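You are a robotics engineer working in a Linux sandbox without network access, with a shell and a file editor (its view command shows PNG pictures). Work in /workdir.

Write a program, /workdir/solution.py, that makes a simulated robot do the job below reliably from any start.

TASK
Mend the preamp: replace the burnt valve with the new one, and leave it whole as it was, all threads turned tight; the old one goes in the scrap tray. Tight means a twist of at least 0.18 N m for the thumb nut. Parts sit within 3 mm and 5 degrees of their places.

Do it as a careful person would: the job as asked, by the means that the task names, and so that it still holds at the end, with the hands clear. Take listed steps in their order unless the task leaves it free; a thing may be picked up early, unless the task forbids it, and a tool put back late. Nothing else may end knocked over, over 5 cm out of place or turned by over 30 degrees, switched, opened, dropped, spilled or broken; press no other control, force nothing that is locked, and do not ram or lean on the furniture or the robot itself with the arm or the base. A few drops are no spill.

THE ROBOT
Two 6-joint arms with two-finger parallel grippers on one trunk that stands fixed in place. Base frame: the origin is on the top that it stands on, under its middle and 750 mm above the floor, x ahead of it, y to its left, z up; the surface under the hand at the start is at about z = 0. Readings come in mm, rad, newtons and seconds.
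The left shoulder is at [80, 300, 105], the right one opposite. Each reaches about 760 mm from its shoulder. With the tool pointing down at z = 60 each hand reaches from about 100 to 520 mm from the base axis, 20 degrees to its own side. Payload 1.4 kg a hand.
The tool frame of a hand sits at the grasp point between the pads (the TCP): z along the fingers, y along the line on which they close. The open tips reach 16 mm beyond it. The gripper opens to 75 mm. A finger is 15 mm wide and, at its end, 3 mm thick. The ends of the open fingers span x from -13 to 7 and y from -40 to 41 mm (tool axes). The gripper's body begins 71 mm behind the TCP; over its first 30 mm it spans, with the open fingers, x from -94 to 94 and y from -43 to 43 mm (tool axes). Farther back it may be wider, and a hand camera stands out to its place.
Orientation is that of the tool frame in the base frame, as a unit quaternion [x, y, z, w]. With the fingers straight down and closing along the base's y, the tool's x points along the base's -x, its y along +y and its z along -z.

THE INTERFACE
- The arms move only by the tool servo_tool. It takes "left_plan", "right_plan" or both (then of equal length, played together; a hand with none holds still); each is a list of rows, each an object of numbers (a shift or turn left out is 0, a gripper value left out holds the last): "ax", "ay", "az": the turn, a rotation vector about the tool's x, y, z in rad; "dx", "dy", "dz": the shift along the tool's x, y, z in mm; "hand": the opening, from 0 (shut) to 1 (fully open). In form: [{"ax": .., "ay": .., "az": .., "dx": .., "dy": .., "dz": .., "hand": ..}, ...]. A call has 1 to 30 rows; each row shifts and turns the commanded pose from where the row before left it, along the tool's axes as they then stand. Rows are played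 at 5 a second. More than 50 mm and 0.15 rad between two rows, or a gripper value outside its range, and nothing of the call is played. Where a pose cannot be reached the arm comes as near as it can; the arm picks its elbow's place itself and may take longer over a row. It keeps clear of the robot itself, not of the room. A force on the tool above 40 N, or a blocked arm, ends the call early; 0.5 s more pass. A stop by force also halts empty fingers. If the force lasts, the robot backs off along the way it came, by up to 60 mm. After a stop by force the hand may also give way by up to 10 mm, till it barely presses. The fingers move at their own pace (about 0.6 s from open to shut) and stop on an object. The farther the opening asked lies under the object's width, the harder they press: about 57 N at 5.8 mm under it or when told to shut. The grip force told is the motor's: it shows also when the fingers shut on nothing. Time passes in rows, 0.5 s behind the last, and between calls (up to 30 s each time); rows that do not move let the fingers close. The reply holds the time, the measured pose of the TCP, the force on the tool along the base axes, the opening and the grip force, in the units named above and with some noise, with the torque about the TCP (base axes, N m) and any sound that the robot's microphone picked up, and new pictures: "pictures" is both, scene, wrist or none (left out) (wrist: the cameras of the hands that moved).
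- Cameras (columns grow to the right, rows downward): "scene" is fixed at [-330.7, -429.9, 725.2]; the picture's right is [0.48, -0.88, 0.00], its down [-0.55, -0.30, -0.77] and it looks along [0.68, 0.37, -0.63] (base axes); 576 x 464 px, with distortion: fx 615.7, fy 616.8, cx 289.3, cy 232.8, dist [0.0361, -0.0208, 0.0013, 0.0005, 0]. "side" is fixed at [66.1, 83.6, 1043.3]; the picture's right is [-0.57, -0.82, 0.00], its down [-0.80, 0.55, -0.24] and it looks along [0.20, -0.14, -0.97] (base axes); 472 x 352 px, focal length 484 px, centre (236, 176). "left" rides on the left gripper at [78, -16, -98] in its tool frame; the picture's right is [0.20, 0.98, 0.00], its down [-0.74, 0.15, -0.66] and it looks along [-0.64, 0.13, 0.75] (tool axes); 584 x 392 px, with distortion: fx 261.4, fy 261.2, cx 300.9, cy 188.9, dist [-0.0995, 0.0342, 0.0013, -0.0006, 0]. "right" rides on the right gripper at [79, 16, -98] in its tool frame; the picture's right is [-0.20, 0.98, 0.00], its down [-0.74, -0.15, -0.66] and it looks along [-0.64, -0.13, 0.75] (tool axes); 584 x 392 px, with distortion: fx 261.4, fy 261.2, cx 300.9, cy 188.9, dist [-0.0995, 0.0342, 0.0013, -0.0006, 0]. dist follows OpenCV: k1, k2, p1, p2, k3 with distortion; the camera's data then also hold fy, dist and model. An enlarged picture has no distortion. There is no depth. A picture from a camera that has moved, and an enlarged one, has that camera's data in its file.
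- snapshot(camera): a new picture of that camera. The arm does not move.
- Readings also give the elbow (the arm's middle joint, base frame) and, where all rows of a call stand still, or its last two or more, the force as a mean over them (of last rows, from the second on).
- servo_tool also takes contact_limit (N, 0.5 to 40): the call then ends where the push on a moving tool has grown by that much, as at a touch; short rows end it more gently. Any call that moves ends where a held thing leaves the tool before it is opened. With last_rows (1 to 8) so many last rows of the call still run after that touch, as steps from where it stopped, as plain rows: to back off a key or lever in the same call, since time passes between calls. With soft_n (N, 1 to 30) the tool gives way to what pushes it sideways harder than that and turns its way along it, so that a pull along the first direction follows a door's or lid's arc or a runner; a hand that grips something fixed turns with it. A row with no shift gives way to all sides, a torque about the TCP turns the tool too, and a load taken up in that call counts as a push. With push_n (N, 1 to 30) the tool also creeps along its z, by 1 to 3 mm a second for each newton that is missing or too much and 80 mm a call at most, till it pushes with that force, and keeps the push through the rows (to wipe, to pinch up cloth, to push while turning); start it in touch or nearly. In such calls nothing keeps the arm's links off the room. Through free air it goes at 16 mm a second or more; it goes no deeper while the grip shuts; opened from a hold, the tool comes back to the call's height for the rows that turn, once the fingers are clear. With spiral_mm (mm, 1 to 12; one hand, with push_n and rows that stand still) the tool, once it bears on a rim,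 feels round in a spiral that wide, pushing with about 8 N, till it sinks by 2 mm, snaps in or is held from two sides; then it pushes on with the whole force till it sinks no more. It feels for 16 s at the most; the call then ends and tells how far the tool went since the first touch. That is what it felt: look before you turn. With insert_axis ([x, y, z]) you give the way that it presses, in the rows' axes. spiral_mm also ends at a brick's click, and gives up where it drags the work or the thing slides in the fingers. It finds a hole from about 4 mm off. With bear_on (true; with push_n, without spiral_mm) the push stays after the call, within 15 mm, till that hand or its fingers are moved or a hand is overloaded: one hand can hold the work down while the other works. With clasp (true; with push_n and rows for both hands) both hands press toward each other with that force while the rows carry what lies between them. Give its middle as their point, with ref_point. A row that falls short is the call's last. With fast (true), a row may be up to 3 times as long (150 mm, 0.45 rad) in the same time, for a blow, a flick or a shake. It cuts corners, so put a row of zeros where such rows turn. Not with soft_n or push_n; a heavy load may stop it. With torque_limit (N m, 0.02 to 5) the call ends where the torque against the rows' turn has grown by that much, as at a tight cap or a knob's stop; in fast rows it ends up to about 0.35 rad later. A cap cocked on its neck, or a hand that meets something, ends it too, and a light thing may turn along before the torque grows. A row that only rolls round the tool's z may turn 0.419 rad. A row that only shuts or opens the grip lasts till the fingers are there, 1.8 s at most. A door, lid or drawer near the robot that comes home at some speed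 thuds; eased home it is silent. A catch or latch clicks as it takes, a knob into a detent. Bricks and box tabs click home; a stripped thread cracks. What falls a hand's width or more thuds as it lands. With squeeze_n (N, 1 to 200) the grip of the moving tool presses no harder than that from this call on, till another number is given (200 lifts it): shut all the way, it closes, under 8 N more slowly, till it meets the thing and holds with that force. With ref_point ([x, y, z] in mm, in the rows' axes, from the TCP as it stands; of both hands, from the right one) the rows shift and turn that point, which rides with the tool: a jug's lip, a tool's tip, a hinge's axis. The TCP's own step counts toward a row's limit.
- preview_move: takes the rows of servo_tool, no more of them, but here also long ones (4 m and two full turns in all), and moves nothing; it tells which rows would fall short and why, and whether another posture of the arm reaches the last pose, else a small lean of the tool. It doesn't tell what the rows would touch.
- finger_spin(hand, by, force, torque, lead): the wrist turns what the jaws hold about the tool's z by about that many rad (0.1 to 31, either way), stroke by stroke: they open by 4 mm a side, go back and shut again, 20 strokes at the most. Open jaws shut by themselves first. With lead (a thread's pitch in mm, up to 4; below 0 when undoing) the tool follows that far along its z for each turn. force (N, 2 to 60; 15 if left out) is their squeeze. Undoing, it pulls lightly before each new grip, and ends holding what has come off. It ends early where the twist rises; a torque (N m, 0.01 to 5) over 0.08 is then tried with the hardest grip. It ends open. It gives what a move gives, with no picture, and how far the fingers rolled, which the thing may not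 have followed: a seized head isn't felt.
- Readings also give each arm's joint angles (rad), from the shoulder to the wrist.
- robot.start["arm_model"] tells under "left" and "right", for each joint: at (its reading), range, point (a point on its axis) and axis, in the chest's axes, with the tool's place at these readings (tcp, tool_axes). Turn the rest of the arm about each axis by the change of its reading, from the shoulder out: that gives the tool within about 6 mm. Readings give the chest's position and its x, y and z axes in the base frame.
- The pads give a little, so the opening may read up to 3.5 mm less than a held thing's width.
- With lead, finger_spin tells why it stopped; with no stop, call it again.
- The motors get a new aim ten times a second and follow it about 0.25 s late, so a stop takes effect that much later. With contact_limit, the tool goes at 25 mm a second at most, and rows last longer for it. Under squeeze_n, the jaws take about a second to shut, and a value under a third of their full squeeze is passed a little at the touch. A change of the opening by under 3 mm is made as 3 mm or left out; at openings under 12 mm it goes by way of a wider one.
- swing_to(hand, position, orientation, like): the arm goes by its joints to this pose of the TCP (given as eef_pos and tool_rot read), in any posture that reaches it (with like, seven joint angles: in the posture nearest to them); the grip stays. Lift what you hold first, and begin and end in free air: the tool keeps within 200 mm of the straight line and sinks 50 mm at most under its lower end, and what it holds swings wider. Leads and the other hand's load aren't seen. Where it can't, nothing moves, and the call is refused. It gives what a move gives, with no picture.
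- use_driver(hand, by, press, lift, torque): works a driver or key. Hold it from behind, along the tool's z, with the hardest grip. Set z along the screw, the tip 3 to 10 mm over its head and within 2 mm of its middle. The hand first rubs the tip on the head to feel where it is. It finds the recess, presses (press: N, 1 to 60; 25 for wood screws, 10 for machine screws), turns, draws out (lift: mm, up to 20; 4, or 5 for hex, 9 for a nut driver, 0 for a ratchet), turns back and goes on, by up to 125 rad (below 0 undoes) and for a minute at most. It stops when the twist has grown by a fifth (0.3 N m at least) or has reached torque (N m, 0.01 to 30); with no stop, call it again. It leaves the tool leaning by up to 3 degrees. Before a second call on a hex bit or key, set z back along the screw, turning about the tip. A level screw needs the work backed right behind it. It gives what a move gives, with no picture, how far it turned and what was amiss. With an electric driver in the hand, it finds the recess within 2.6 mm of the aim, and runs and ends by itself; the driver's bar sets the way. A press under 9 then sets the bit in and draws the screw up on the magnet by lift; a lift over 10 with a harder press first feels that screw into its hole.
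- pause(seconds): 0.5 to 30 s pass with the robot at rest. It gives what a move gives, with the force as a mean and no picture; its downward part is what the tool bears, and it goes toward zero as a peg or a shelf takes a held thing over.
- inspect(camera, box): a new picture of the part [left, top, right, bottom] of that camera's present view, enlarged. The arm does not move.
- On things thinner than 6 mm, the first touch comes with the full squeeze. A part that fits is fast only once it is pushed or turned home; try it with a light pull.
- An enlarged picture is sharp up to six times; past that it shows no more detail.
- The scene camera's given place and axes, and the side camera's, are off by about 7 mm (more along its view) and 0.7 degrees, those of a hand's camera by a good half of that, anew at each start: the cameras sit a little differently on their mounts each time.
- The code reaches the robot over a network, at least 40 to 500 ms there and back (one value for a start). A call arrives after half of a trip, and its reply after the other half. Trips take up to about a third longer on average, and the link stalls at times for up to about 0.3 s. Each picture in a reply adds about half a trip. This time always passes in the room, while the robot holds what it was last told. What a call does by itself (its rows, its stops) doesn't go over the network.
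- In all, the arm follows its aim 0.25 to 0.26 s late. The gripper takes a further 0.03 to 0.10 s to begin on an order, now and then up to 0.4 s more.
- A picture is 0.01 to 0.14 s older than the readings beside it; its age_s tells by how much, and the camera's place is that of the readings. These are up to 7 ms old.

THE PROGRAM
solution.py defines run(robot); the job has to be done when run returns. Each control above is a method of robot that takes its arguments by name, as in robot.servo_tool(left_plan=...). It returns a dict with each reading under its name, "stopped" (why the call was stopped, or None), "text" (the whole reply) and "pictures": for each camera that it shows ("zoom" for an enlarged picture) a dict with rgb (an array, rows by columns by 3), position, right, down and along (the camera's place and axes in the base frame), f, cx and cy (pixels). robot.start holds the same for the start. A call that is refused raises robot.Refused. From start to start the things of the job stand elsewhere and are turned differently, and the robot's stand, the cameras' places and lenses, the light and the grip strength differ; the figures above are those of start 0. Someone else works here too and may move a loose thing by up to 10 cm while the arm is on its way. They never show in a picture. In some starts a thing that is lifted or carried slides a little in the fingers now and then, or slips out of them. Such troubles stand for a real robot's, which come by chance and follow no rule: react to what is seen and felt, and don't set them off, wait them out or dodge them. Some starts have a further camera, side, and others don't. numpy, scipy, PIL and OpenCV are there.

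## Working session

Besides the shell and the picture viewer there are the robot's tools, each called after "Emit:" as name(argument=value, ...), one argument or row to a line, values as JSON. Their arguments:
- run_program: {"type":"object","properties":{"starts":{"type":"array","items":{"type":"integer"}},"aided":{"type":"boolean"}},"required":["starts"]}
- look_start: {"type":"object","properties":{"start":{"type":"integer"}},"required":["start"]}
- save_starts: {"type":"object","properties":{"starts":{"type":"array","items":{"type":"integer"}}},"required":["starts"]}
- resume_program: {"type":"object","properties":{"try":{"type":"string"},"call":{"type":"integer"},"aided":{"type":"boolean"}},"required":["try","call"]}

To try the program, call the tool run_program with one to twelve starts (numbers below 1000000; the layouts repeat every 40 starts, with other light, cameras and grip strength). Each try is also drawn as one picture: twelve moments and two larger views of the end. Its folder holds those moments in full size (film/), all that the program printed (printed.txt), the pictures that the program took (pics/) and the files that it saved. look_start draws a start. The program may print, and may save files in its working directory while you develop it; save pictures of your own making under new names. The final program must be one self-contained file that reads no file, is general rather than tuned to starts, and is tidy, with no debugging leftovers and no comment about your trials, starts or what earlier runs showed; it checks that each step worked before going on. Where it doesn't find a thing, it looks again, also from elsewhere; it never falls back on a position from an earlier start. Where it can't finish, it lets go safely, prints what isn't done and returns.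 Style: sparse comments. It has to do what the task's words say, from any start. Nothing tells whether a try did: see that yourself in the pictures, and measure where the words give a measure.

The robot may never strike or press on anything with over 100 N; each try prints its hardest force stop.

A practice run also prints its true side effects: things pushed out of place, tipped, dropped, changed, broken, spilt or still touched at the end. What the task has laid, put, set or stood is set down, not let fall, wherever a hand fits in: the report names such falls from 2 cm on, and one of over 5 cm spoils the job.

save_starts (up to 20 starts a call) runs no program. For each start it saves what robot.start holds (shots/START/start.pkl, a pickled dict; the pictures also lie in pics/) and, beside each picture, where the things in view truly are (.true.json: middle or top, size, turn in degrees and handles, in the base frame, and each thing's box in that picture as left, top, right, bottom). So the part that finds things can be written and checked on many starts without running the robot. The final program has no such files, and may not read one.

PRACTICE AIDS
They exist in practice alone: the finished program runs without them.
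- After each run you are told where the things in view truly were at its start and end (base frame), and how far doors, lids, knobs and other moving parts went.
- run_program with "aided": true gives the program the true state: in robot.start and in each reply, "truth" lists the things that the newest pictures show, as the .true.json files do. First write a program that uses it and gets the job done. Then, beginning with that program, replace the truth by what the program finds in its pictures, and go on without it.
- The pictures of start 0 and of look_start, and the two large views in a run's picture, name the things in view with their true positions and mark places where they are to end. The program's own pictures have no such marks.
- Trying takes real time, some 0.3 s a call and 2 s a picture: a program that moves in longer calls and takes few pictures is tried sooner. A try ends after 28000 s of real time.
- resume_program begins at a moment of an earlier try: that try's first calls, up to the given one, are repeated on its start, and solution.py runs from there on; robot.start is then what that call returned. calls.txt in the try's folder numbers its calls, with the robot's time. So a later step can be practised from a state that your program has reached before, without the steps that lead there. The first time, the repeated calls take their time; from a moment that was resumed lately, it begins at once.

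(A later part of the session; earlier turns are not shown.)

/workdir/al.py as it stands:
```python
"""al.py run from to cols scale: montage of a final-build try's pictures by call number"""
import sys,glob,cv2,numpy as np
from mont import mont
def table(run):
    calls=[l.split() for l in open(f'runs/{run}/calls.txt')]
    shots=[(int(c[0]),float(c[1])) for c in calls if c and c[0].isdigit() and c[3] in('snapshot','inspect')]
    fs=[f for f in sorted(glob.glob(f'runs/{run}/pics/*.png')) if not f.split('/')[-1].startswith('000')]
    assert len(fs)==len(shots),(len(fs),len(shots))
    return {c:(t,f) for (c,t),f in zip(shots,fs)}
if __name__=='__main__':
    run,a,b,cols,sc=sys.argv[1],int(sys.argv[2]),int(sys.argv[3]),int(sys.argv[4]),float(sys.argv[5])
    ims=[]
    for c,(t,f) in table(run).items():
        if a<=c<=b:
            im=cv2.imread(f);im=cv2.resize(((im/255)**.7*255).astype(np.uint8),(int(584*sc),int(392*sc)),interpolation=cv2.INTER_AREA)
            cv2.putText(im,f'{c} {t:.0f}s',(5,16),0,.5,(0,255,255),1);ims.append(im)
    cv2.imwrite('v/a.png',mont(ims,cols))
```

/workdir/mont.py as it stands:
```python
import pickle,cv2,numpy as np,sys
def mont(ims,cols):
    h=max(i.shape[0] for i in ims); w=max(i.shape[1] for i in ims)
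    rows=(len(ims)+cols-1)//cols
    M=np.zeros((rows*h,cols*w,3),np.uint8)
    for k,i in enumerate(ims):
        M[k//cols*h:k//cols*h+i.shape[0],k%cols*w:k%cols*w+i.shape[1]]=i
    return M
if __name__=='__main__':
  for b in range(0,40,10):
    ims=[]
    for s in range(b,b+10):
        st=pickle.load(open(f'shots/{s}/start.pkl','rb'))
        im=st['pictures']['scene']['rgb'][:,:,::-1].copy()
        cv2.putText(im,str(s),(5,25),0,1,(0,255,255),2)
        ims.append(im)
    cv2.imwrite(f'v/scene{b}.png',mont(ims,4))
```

View /workdir/runs/051_start703/film.png

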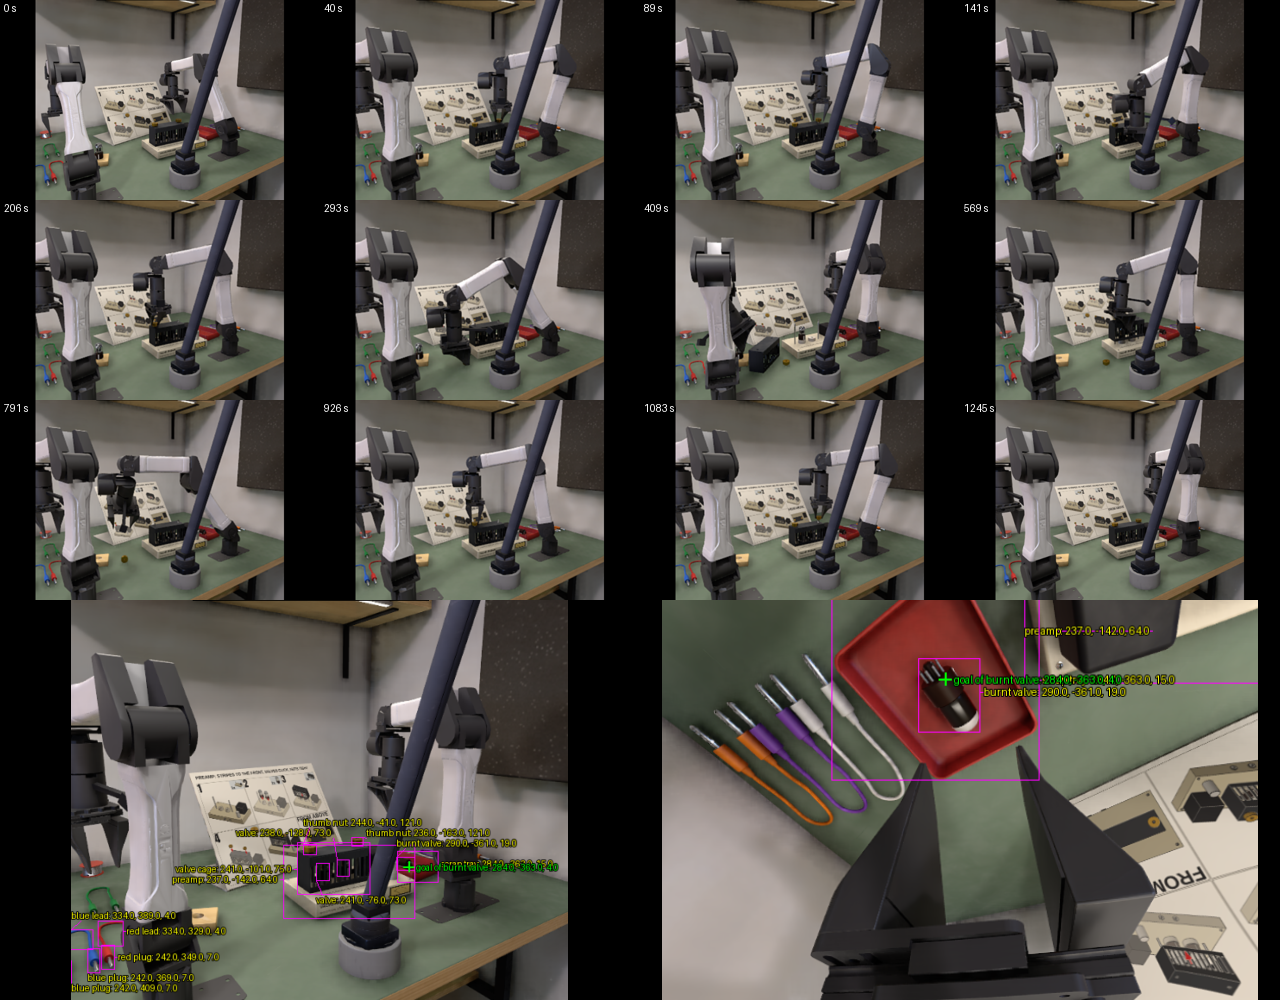

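```bash
cd /workdir && for r in runs/051_start7*; do echo $r $(grep -c . $r/calls.txt) $(tail -1 $r/calls.txt | cut -c1-40) "|" $(cat $r/printed.txt | tr '\n' ' '); done; echo; awk '$2>540 && $2<960' runs/051_start703/calls.txt | cut -c1-110 | awk '{printf "%s %s %s %s %s | ", $1,$2,$4,$5,$6; if(NR%5==0) print ""}'
```

```text
runs/051_start700 473 473 946.0 s servo_tool | The preamp is mended.
runs/051_start703 578 578 1245.3 s servo_tool | The preamp is mended.
runs/051_start705 443 443 981.4 s servo_tool | The preamp is mended.
runs/051_start708 476 476 945.2 s servo_tool | The preamp is mended.
runs/051_start712 448 448 855.6 s servo_tool | The preamp is mended.
runs/051_start715 444 444 902.5 s servo_tool | The preamp is mended.
runs/051_start719 450 450 990.0 s servo_tool | The preamp is mended.
runs/051_start722 449 449 1077.7 s servo_tool | The preamp is mended.
runs/051_start726 443 443 847.2 s servo_tool | The preamp is mended.
runs/051_start729 467 467 1012.9 s servo_tool | The preamp is mended.
runs/051_start733 467 467 1100.7 s servo_tool | The preamp is mended.
runs/051_start738 435 435 904.4 s servo_tool | The preamp is mended.

238 545.9 servo_tool   | 239 546.2 snapshot   | 240 549.6 servo_tool   | 241 552.7 servo_tool   | 242 554.7 servo_tool   | 
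243 556.7 servo_tool   | 244 557.0 snapshot   | 245 557.9 snapshot   | 246 560.6 servo_tool   | 247 561.0 snapshot   | 
248 561.9 snapshot   | 249 563.0 servo_tool   | 250 566.3 servo_tool   | 251 569.4 servo_tool   | 252 572.7 servo_tool   | 
253 572.9 snapshot   | 254 573.8 snapshot   | 255 574.9 servo_tool   | 256 578.1 servo_tool   | 257 581.2 servo_tool   | 
258 584.4 servo_tool   | 259 584.6 snapshot   | 260 585.5 snapshot   | 261 586.7 servo_tool   | 262 589.9 servo_tool   | 
263 593.0 servo_tool   | 264 593.3 snapshot   | 265 594.2 snapshot   | 266 596.3 servo_tool   | 267 598.0 servo_tool   | 
268 598.2 snapshot   | 269 603.6 servo_tool   | 270 608.1 servo_tool   | 271 609.1 servo_tool   | 272 610.3 servo_tool   | 
273 612.7 servo_tool   | 274 613.0 snapshot   | 275 617.7 servo_tool   | 276 618.1 snapshot   | 277 619.3 servo_tool   | 
278 621.1 servo_tool   | 279 621.4 snapshot   | 280 624.8 servo_tool   | 281 628.1 servo_tool   | 282 629.3 servo_tool   | 
283 629.5 inspect   | 284 632.3 servo_tool   | 285 634.6 servo_tool   | 286 636.4 pause   | 287 637.3 servo_tool   | 
288 638.5 servo_tool   | 289 640.0 servo_tool   | 290 642.9 servo_tool   | 291 643.1 snapshot   | 292 648.8 inspect   | 
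293 657.8 servo_tool   | 294 658.1 snapshot   | 295 659.3 servo_tool   | 296 661.2 servo_tool   | 297 661.4 snapshot   | 
298 664.8 servo_tool   | 299 666.0 servo_tool   | 300 666.5 inspect   | 301 668.9 servo_tool   | 302 675.1 servo_tool   | 
303 675.3 inspect   | 304 677.1 servo_tool   | 305 678.1 servo_tool   | 306 682.1 servo_tool   | 307 687.3 servo_tool   | 
308 687.6 inspect   | 309 689.8 servo_tool   | 310 692.4 servo_tool   | 311 693.3 servo_tool   | 312 697.5 servo_tool   | 
313 702.2 servo_tool   | 314 702.5 inspect   | 315 704.6 servo_tool   | 316 707.2 servo_tool   | 317 708.3 servo_tool   | 
318 709.5 servo_tool   | 319 711.3 servo_tool   | 320 711.6 snapshot   | 321 717.0 servo_tool   | 322 717.3 snapshot   | 
323 723.4 inspect   | 324 729.1 servo_tool   | 325 729.3 snapshot   | 326 730.5 servo_tool   | 327 732.3 servo_tool   | 
328 732.6 snapshot   | 329 736.0 servo_tool   | 330 739.2 servo_tool   | 331 742.5 servo_tool   | 332 745.7 servo_tool   | 
333 747.4 servo_tool   | 334 747.8 inspect   | 335 749.9 servo_tool   | 336 756.7 servo_tool   | 337 757.0 inspect   | 
338 758.8 servo_tool   | 339 760.7 servo_tool   | 340 761.7 servo_tool   | 341 763.0 servo_tool   | 342 764.8 servo_tool   | 
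343 765.0 snapshot   | 344 770.1 servo_tool   | 345 770.3 snapshot   | 346 775.8 inspect   | 347 781.2 servo_tool   | 
348 781.6 snapshot   | 349 782.9 servo_tool   | 350 784.7 servo_tool   | 351 785.7 servo_tool   | 352 786.9 servo_tool   | 
353 790.6 servo_tool   | 354 793.1 servo_tool   | 355 793.5 snapshot   | 356 794.7 servo_tool   | 357 796.9 servo_tool   | 
358 797.2 snapshot   | 359 800.5 servo_tool   | 360 803.7 servo_tool   | 361 804.9 servo_tool   | 362 805.1 inspect   | 
363 807.4 servo_tool   | 364 813.6 servo_tool   | 365 814.0 inspect   | 366 815.7 servo_tool   | 367 817.8 servo_tool   | 
368 818.9 servo_tool   | 369 820.1 servo_tool   | 370 821.9 servo_tool   | 371 822.3 snapshot   | 372 827.8 servo_tool   | 
373 828.2 snapshot   | 374 834.4 inspect   | 375 839.4 servo_tool   | 376 839.7 snapshot   | 377 840.9 servo_tool   | 
378 842.7 servo_tool   | 379 843.0 snapshot   | 380 847.4 servo_tool   | 381 850.6 servo_tool   | 382 853.8 servo_tool   | 
383 857.0 servo_tool   | 384 858.2 servo_tool   | 385 858.5 inspect   | 386 861.5 servo_tool   | 387 865.2 servo_tool   | 
388 865.4 snapshot   | 389 866.5 inspect   | 390 867.0 inspect   | 391 868.1 servo_tool   | 392 869.7 servo_tool   | 
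393 870.0 snapshot   | 394 871.1 inspect   | 395 872.3 servo_tool   | 396 875.6 servo_tool   | 397 878.8 servo_tool   | 
398 879.0 snapshot   | 399 879.9 inspect   | 400 882.1 servo_tool   | 401 883.5 servo_tool   | 402 889.7 servo_tool   | 
403 891.5 servo_tool   | 404 892.7 servo_tool   | 405 893.9 servo_tool   | 406 897.4 servo_tool   | 407 897.7 snapshot   | 
408 899.5 servo_tool   | 409 903.2 servo_tool   | 410 904.2 servo_tool   | 411 907.9 servo_tool   | 412 908.2 snapshot   | 
413 910.9 servo_tool   | 414 914.6 servo_tool   | 415 915.6 servo_tool   | 416 919.2 servo_tool   | 417 919.5 snapshot   | 
418 921.1 servo_tool   | 419 924.7 servo_tool   | 420 925.6 servo_tool   | 421 929.2 servo_tool   | 422 929.5 snapshot   | 
423 931.2 servo_tool   | 424 934.9 servo_tool   | 425 935.9 servo_tool   | 426 939.5 servo_tool   | 427 939.7 snapshot   | 
428 941.3 servo_tool   | 429 944.9 servo_tool   | 430 945.9 servo_tool   | 431 949.6 servo_tool   | 432 949.9 snapshot   | 
433 951.4 servo_tool   | 434 955.1 servo_tool   | 435 956.1 servo_tool   | 436 959.7 servo_tool   | 
```

```bash
cd /workdir && python3 al.py 051_start703 265 400 6 0.42 && python3 -c "
import cv2;print(cv2.imread('/workdir/v/a.png').shape)"
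```

```text
(1148, 1470, 3)
```

View /workdir/v/a.png

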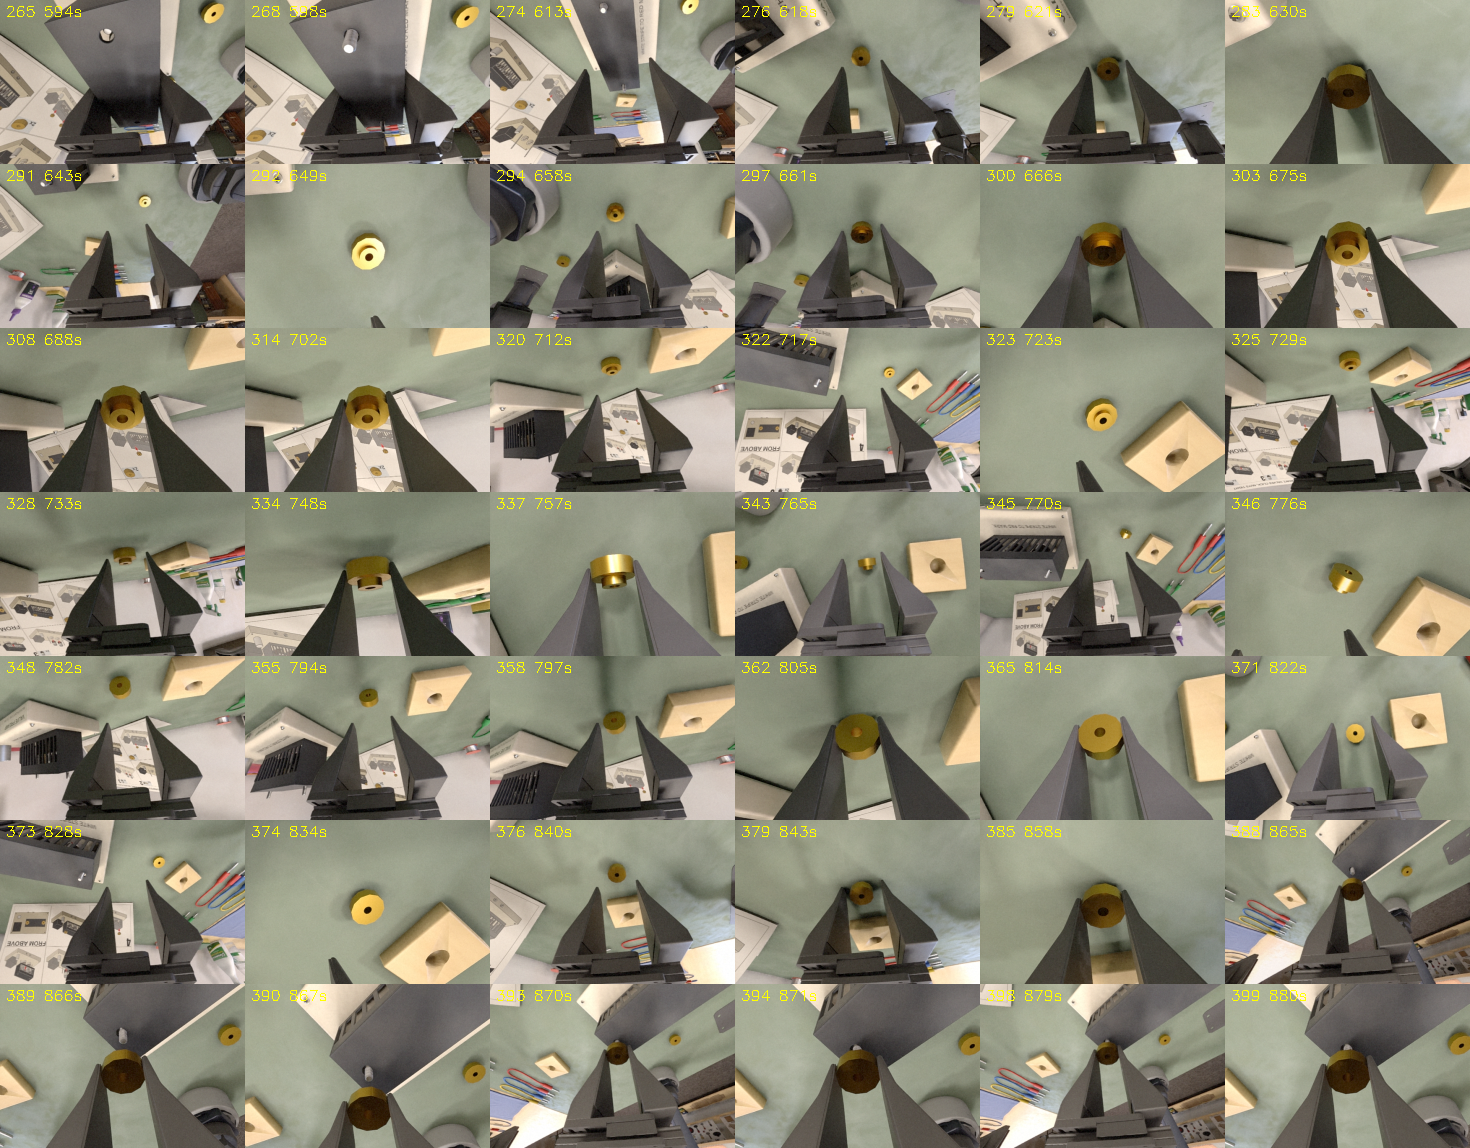

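```bash
cd /workdir && for r in runs/051_start7*; do echo $r "pauses:" $(awk '$4=="pause"{printf "%s@%ds ",$1,$2}' $r/calls.txt) "| spins:" $(awk '$4=="finger_spin"{printf "%s ",$1}' $r/calls.txt); done; grep -n "pause\|Slipped\|Dropped\|class .*Exception\|class .*Error" solution.py
```

```text
runs/051_start700 pauses: 129@277s | spins:
runs/051_start703 pauses: 58@143s 286@636s | spins:
runs/051_start705 pauses: | spins:
runs/051_start708 pauses: | spins:
runs/051_start712 pauses: | spins:
runs/051_start715 pauses: | spins:
runs/051_start719 pauses: | spins:
runs/051_start722 pauses: | spins:
runs/051_start726 pauses: | spins:
runs/051_start729 pauses: | spins:
runs/051_start733 pauses: | spins:
runs/051_start738 pauses: | spins:
434:class Trouble(Exception):
438:class Stuck(Exception):
548:            self.call('pause', seconds=1)
```

```bash
cd /workdir && sed -n 515,560p solution.py; python3 al.py 051_start700 108 175 6 0.42 && cp v/a.png v/b.png && python3 al.py 051_start703 40 100 6 0.42
```

```text
    def call(self, name, **options):
        try:
            reply = getattr(self.robot, name)(**options)
        except self.robot.Refused as why:
            self.aim = self.q
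            raise Trouble(f'the robot refuses a call ({why})') from why
        self.readings.update({k: v for k, v in reply.items() if k.startswith(('left_', 'right_'))})
        return reply

    def play(self, aims, opening=None, **options):
        """Lead the motors' aim through these joint angles, after setting the jaws; returns the last reply."""
        rows = [] if opening is None else [{'hand': float(np.clip(opening / OPEN, 0, 1))}]
        T, pace = self.forward(self.aim), 3 if options.get('fast') else 1
        for q in aims:
            goal = self.forward(q)
            whole = inv(T) @ goal
            n = int(max(norm(whole[:3, 3]) / 48, norm(turn_of(whole)) / 0.146) / pace) + 1
            for after in [blend(T, goal, k / n) for k in range(1, n)] + [goal]:
                step, T = inv(T) @ after, after
                rows.append(dict(zip(('dx', 'dy', 'dz', 'ax', 'ay', 'az'),
                                     np.r_[step[:3, 3], turn_of(step)].tolist())))
            self.aim = q
        if opening:
            self.holds = 0.0
        for k in range(0, len(rows), 30):
            reply = self.call('servo_tool', **{f'{self.side}_plan': rows[k:k + 30]}, **options)
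            self.hemmed = 'out of reach' in reply['text']
            reply['cut'] = bool(reply['stopped']) or self.hemmed
            if reply['cut']:
                self.aim = self.q
                break
        if self.holds and reply['stopped']:
            self.call('pause', seconds=1)
        if self.width < self.holds - 8:
            self.holds = 0.0
            raise Trouble('a thing slipped out of the fingers')
        if reply['cut'] and 'torque_limit' not in options:
            raise Trouble(f'the {self.side} arm is stopped on its way')
        return reply

    def route(self, poses, step=30.0, turn=0.13, point=(0, 0, 0), since=None):
        """Joint angles along straight lines through these true poses."""
        q, T, out = self.q, self.tool if since is None else since, []
        for goal in poses:
            whole = inv(T) @ goal
```

View /workdir/v/b.png

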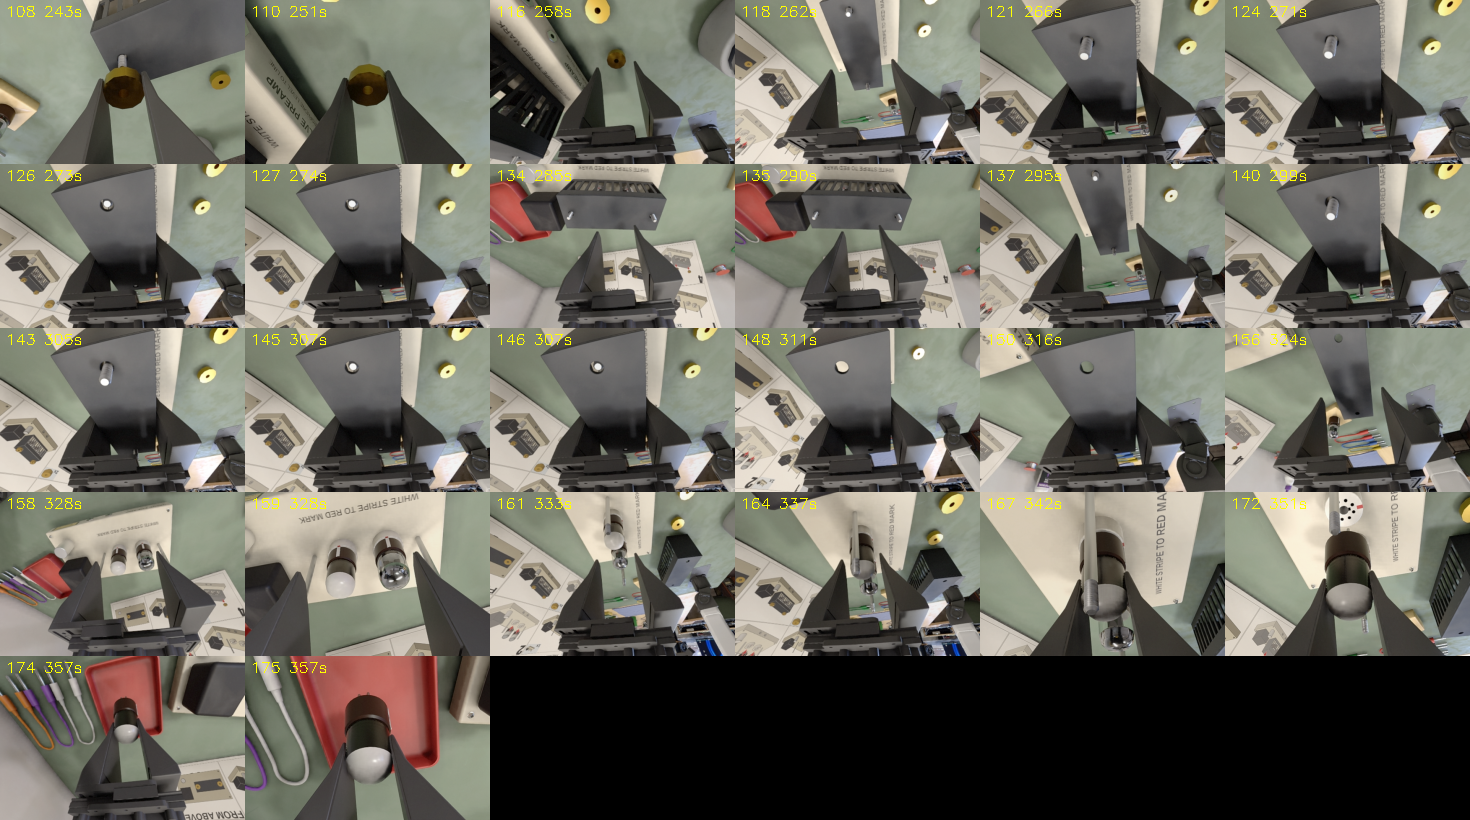

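View /workdir/v/a.png

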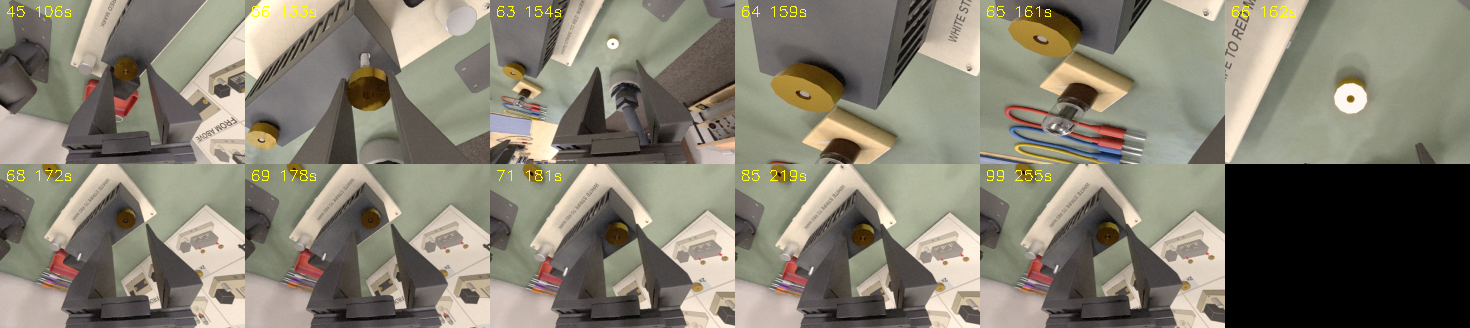

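```bash
cd /workdir && python3 al.py 051_start708 110 300 10 0.27 && cp v/a.png v/b.png && python3 al.py 051_start729 110 300 10 0.27 && cp v/a.png v/c.png && python3 al.py 051_start733 110 300 10 0.27
```

```text
(no output)
```

View /workdir/v/b.png

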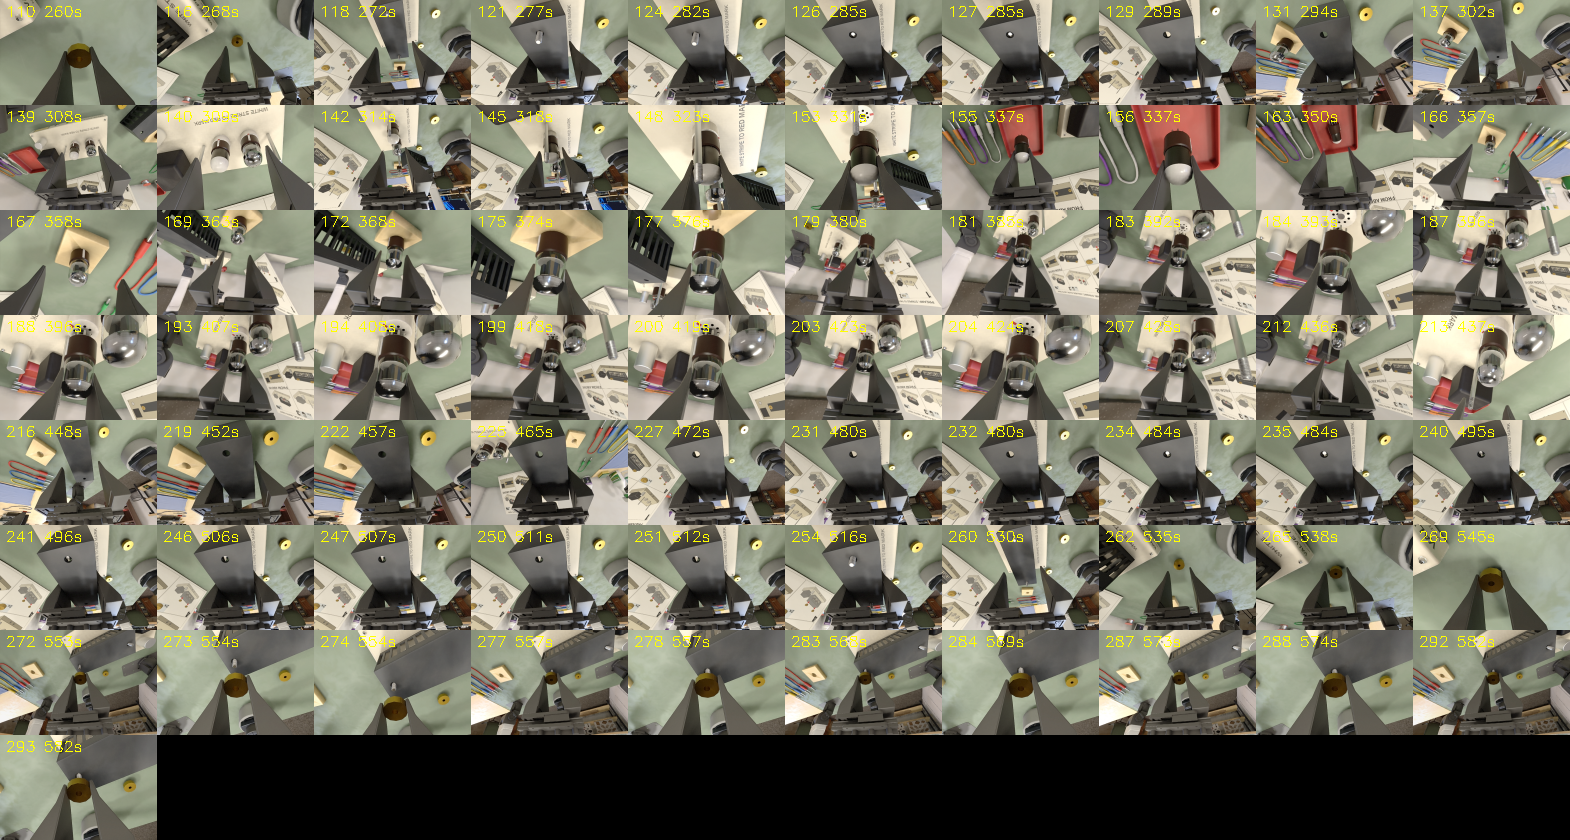

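View /workdir/v/c.png

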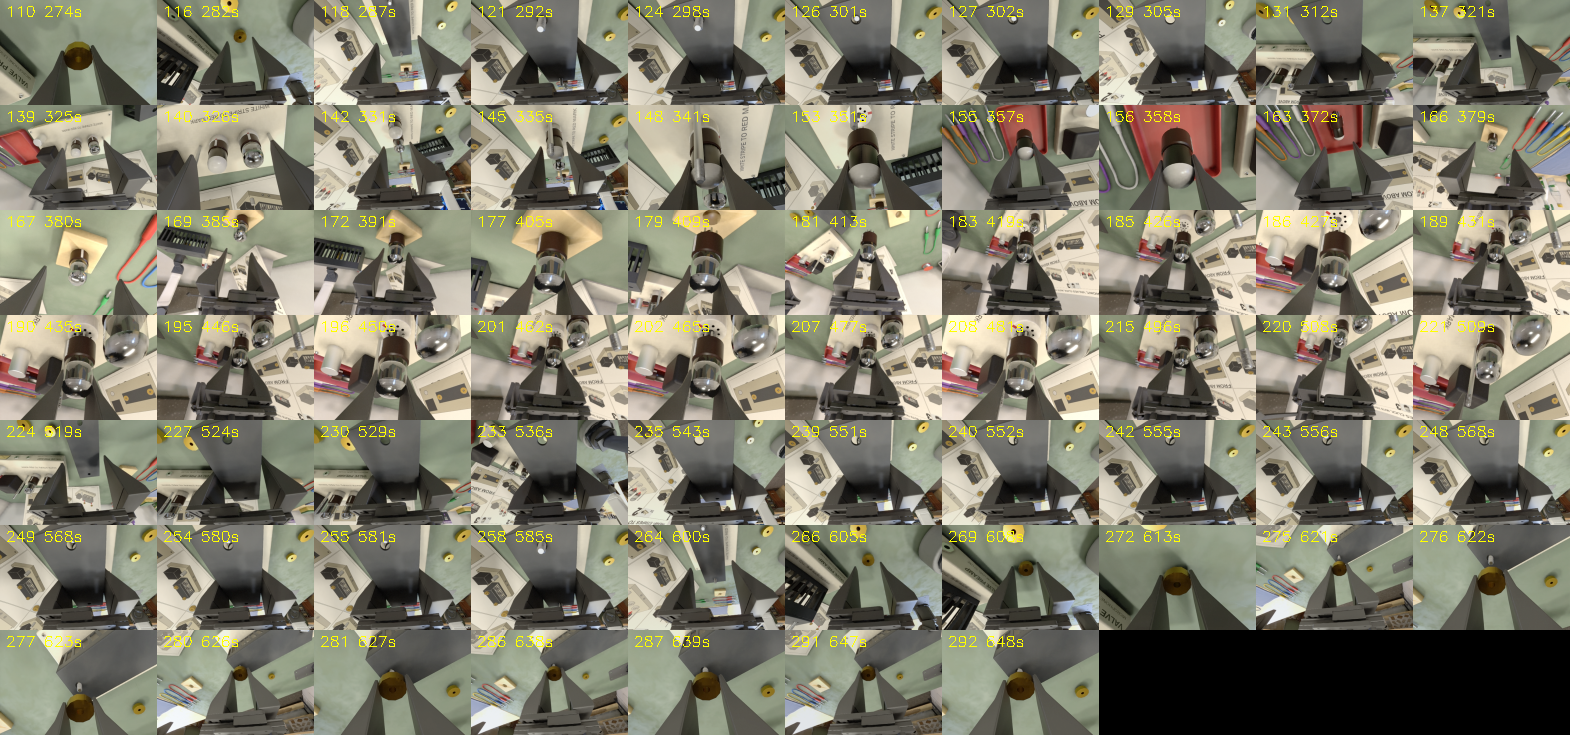

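View /workdir/v/a.png

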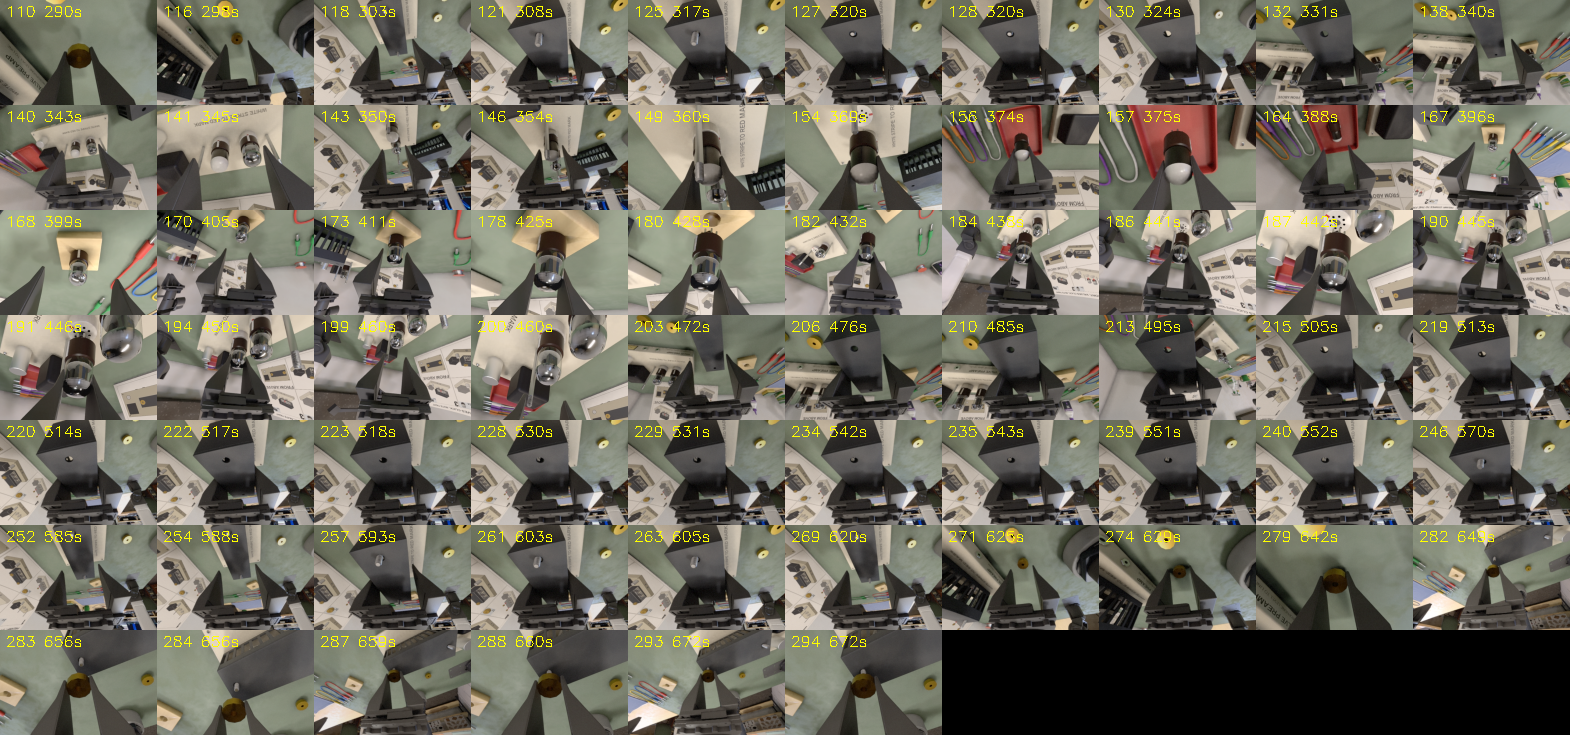

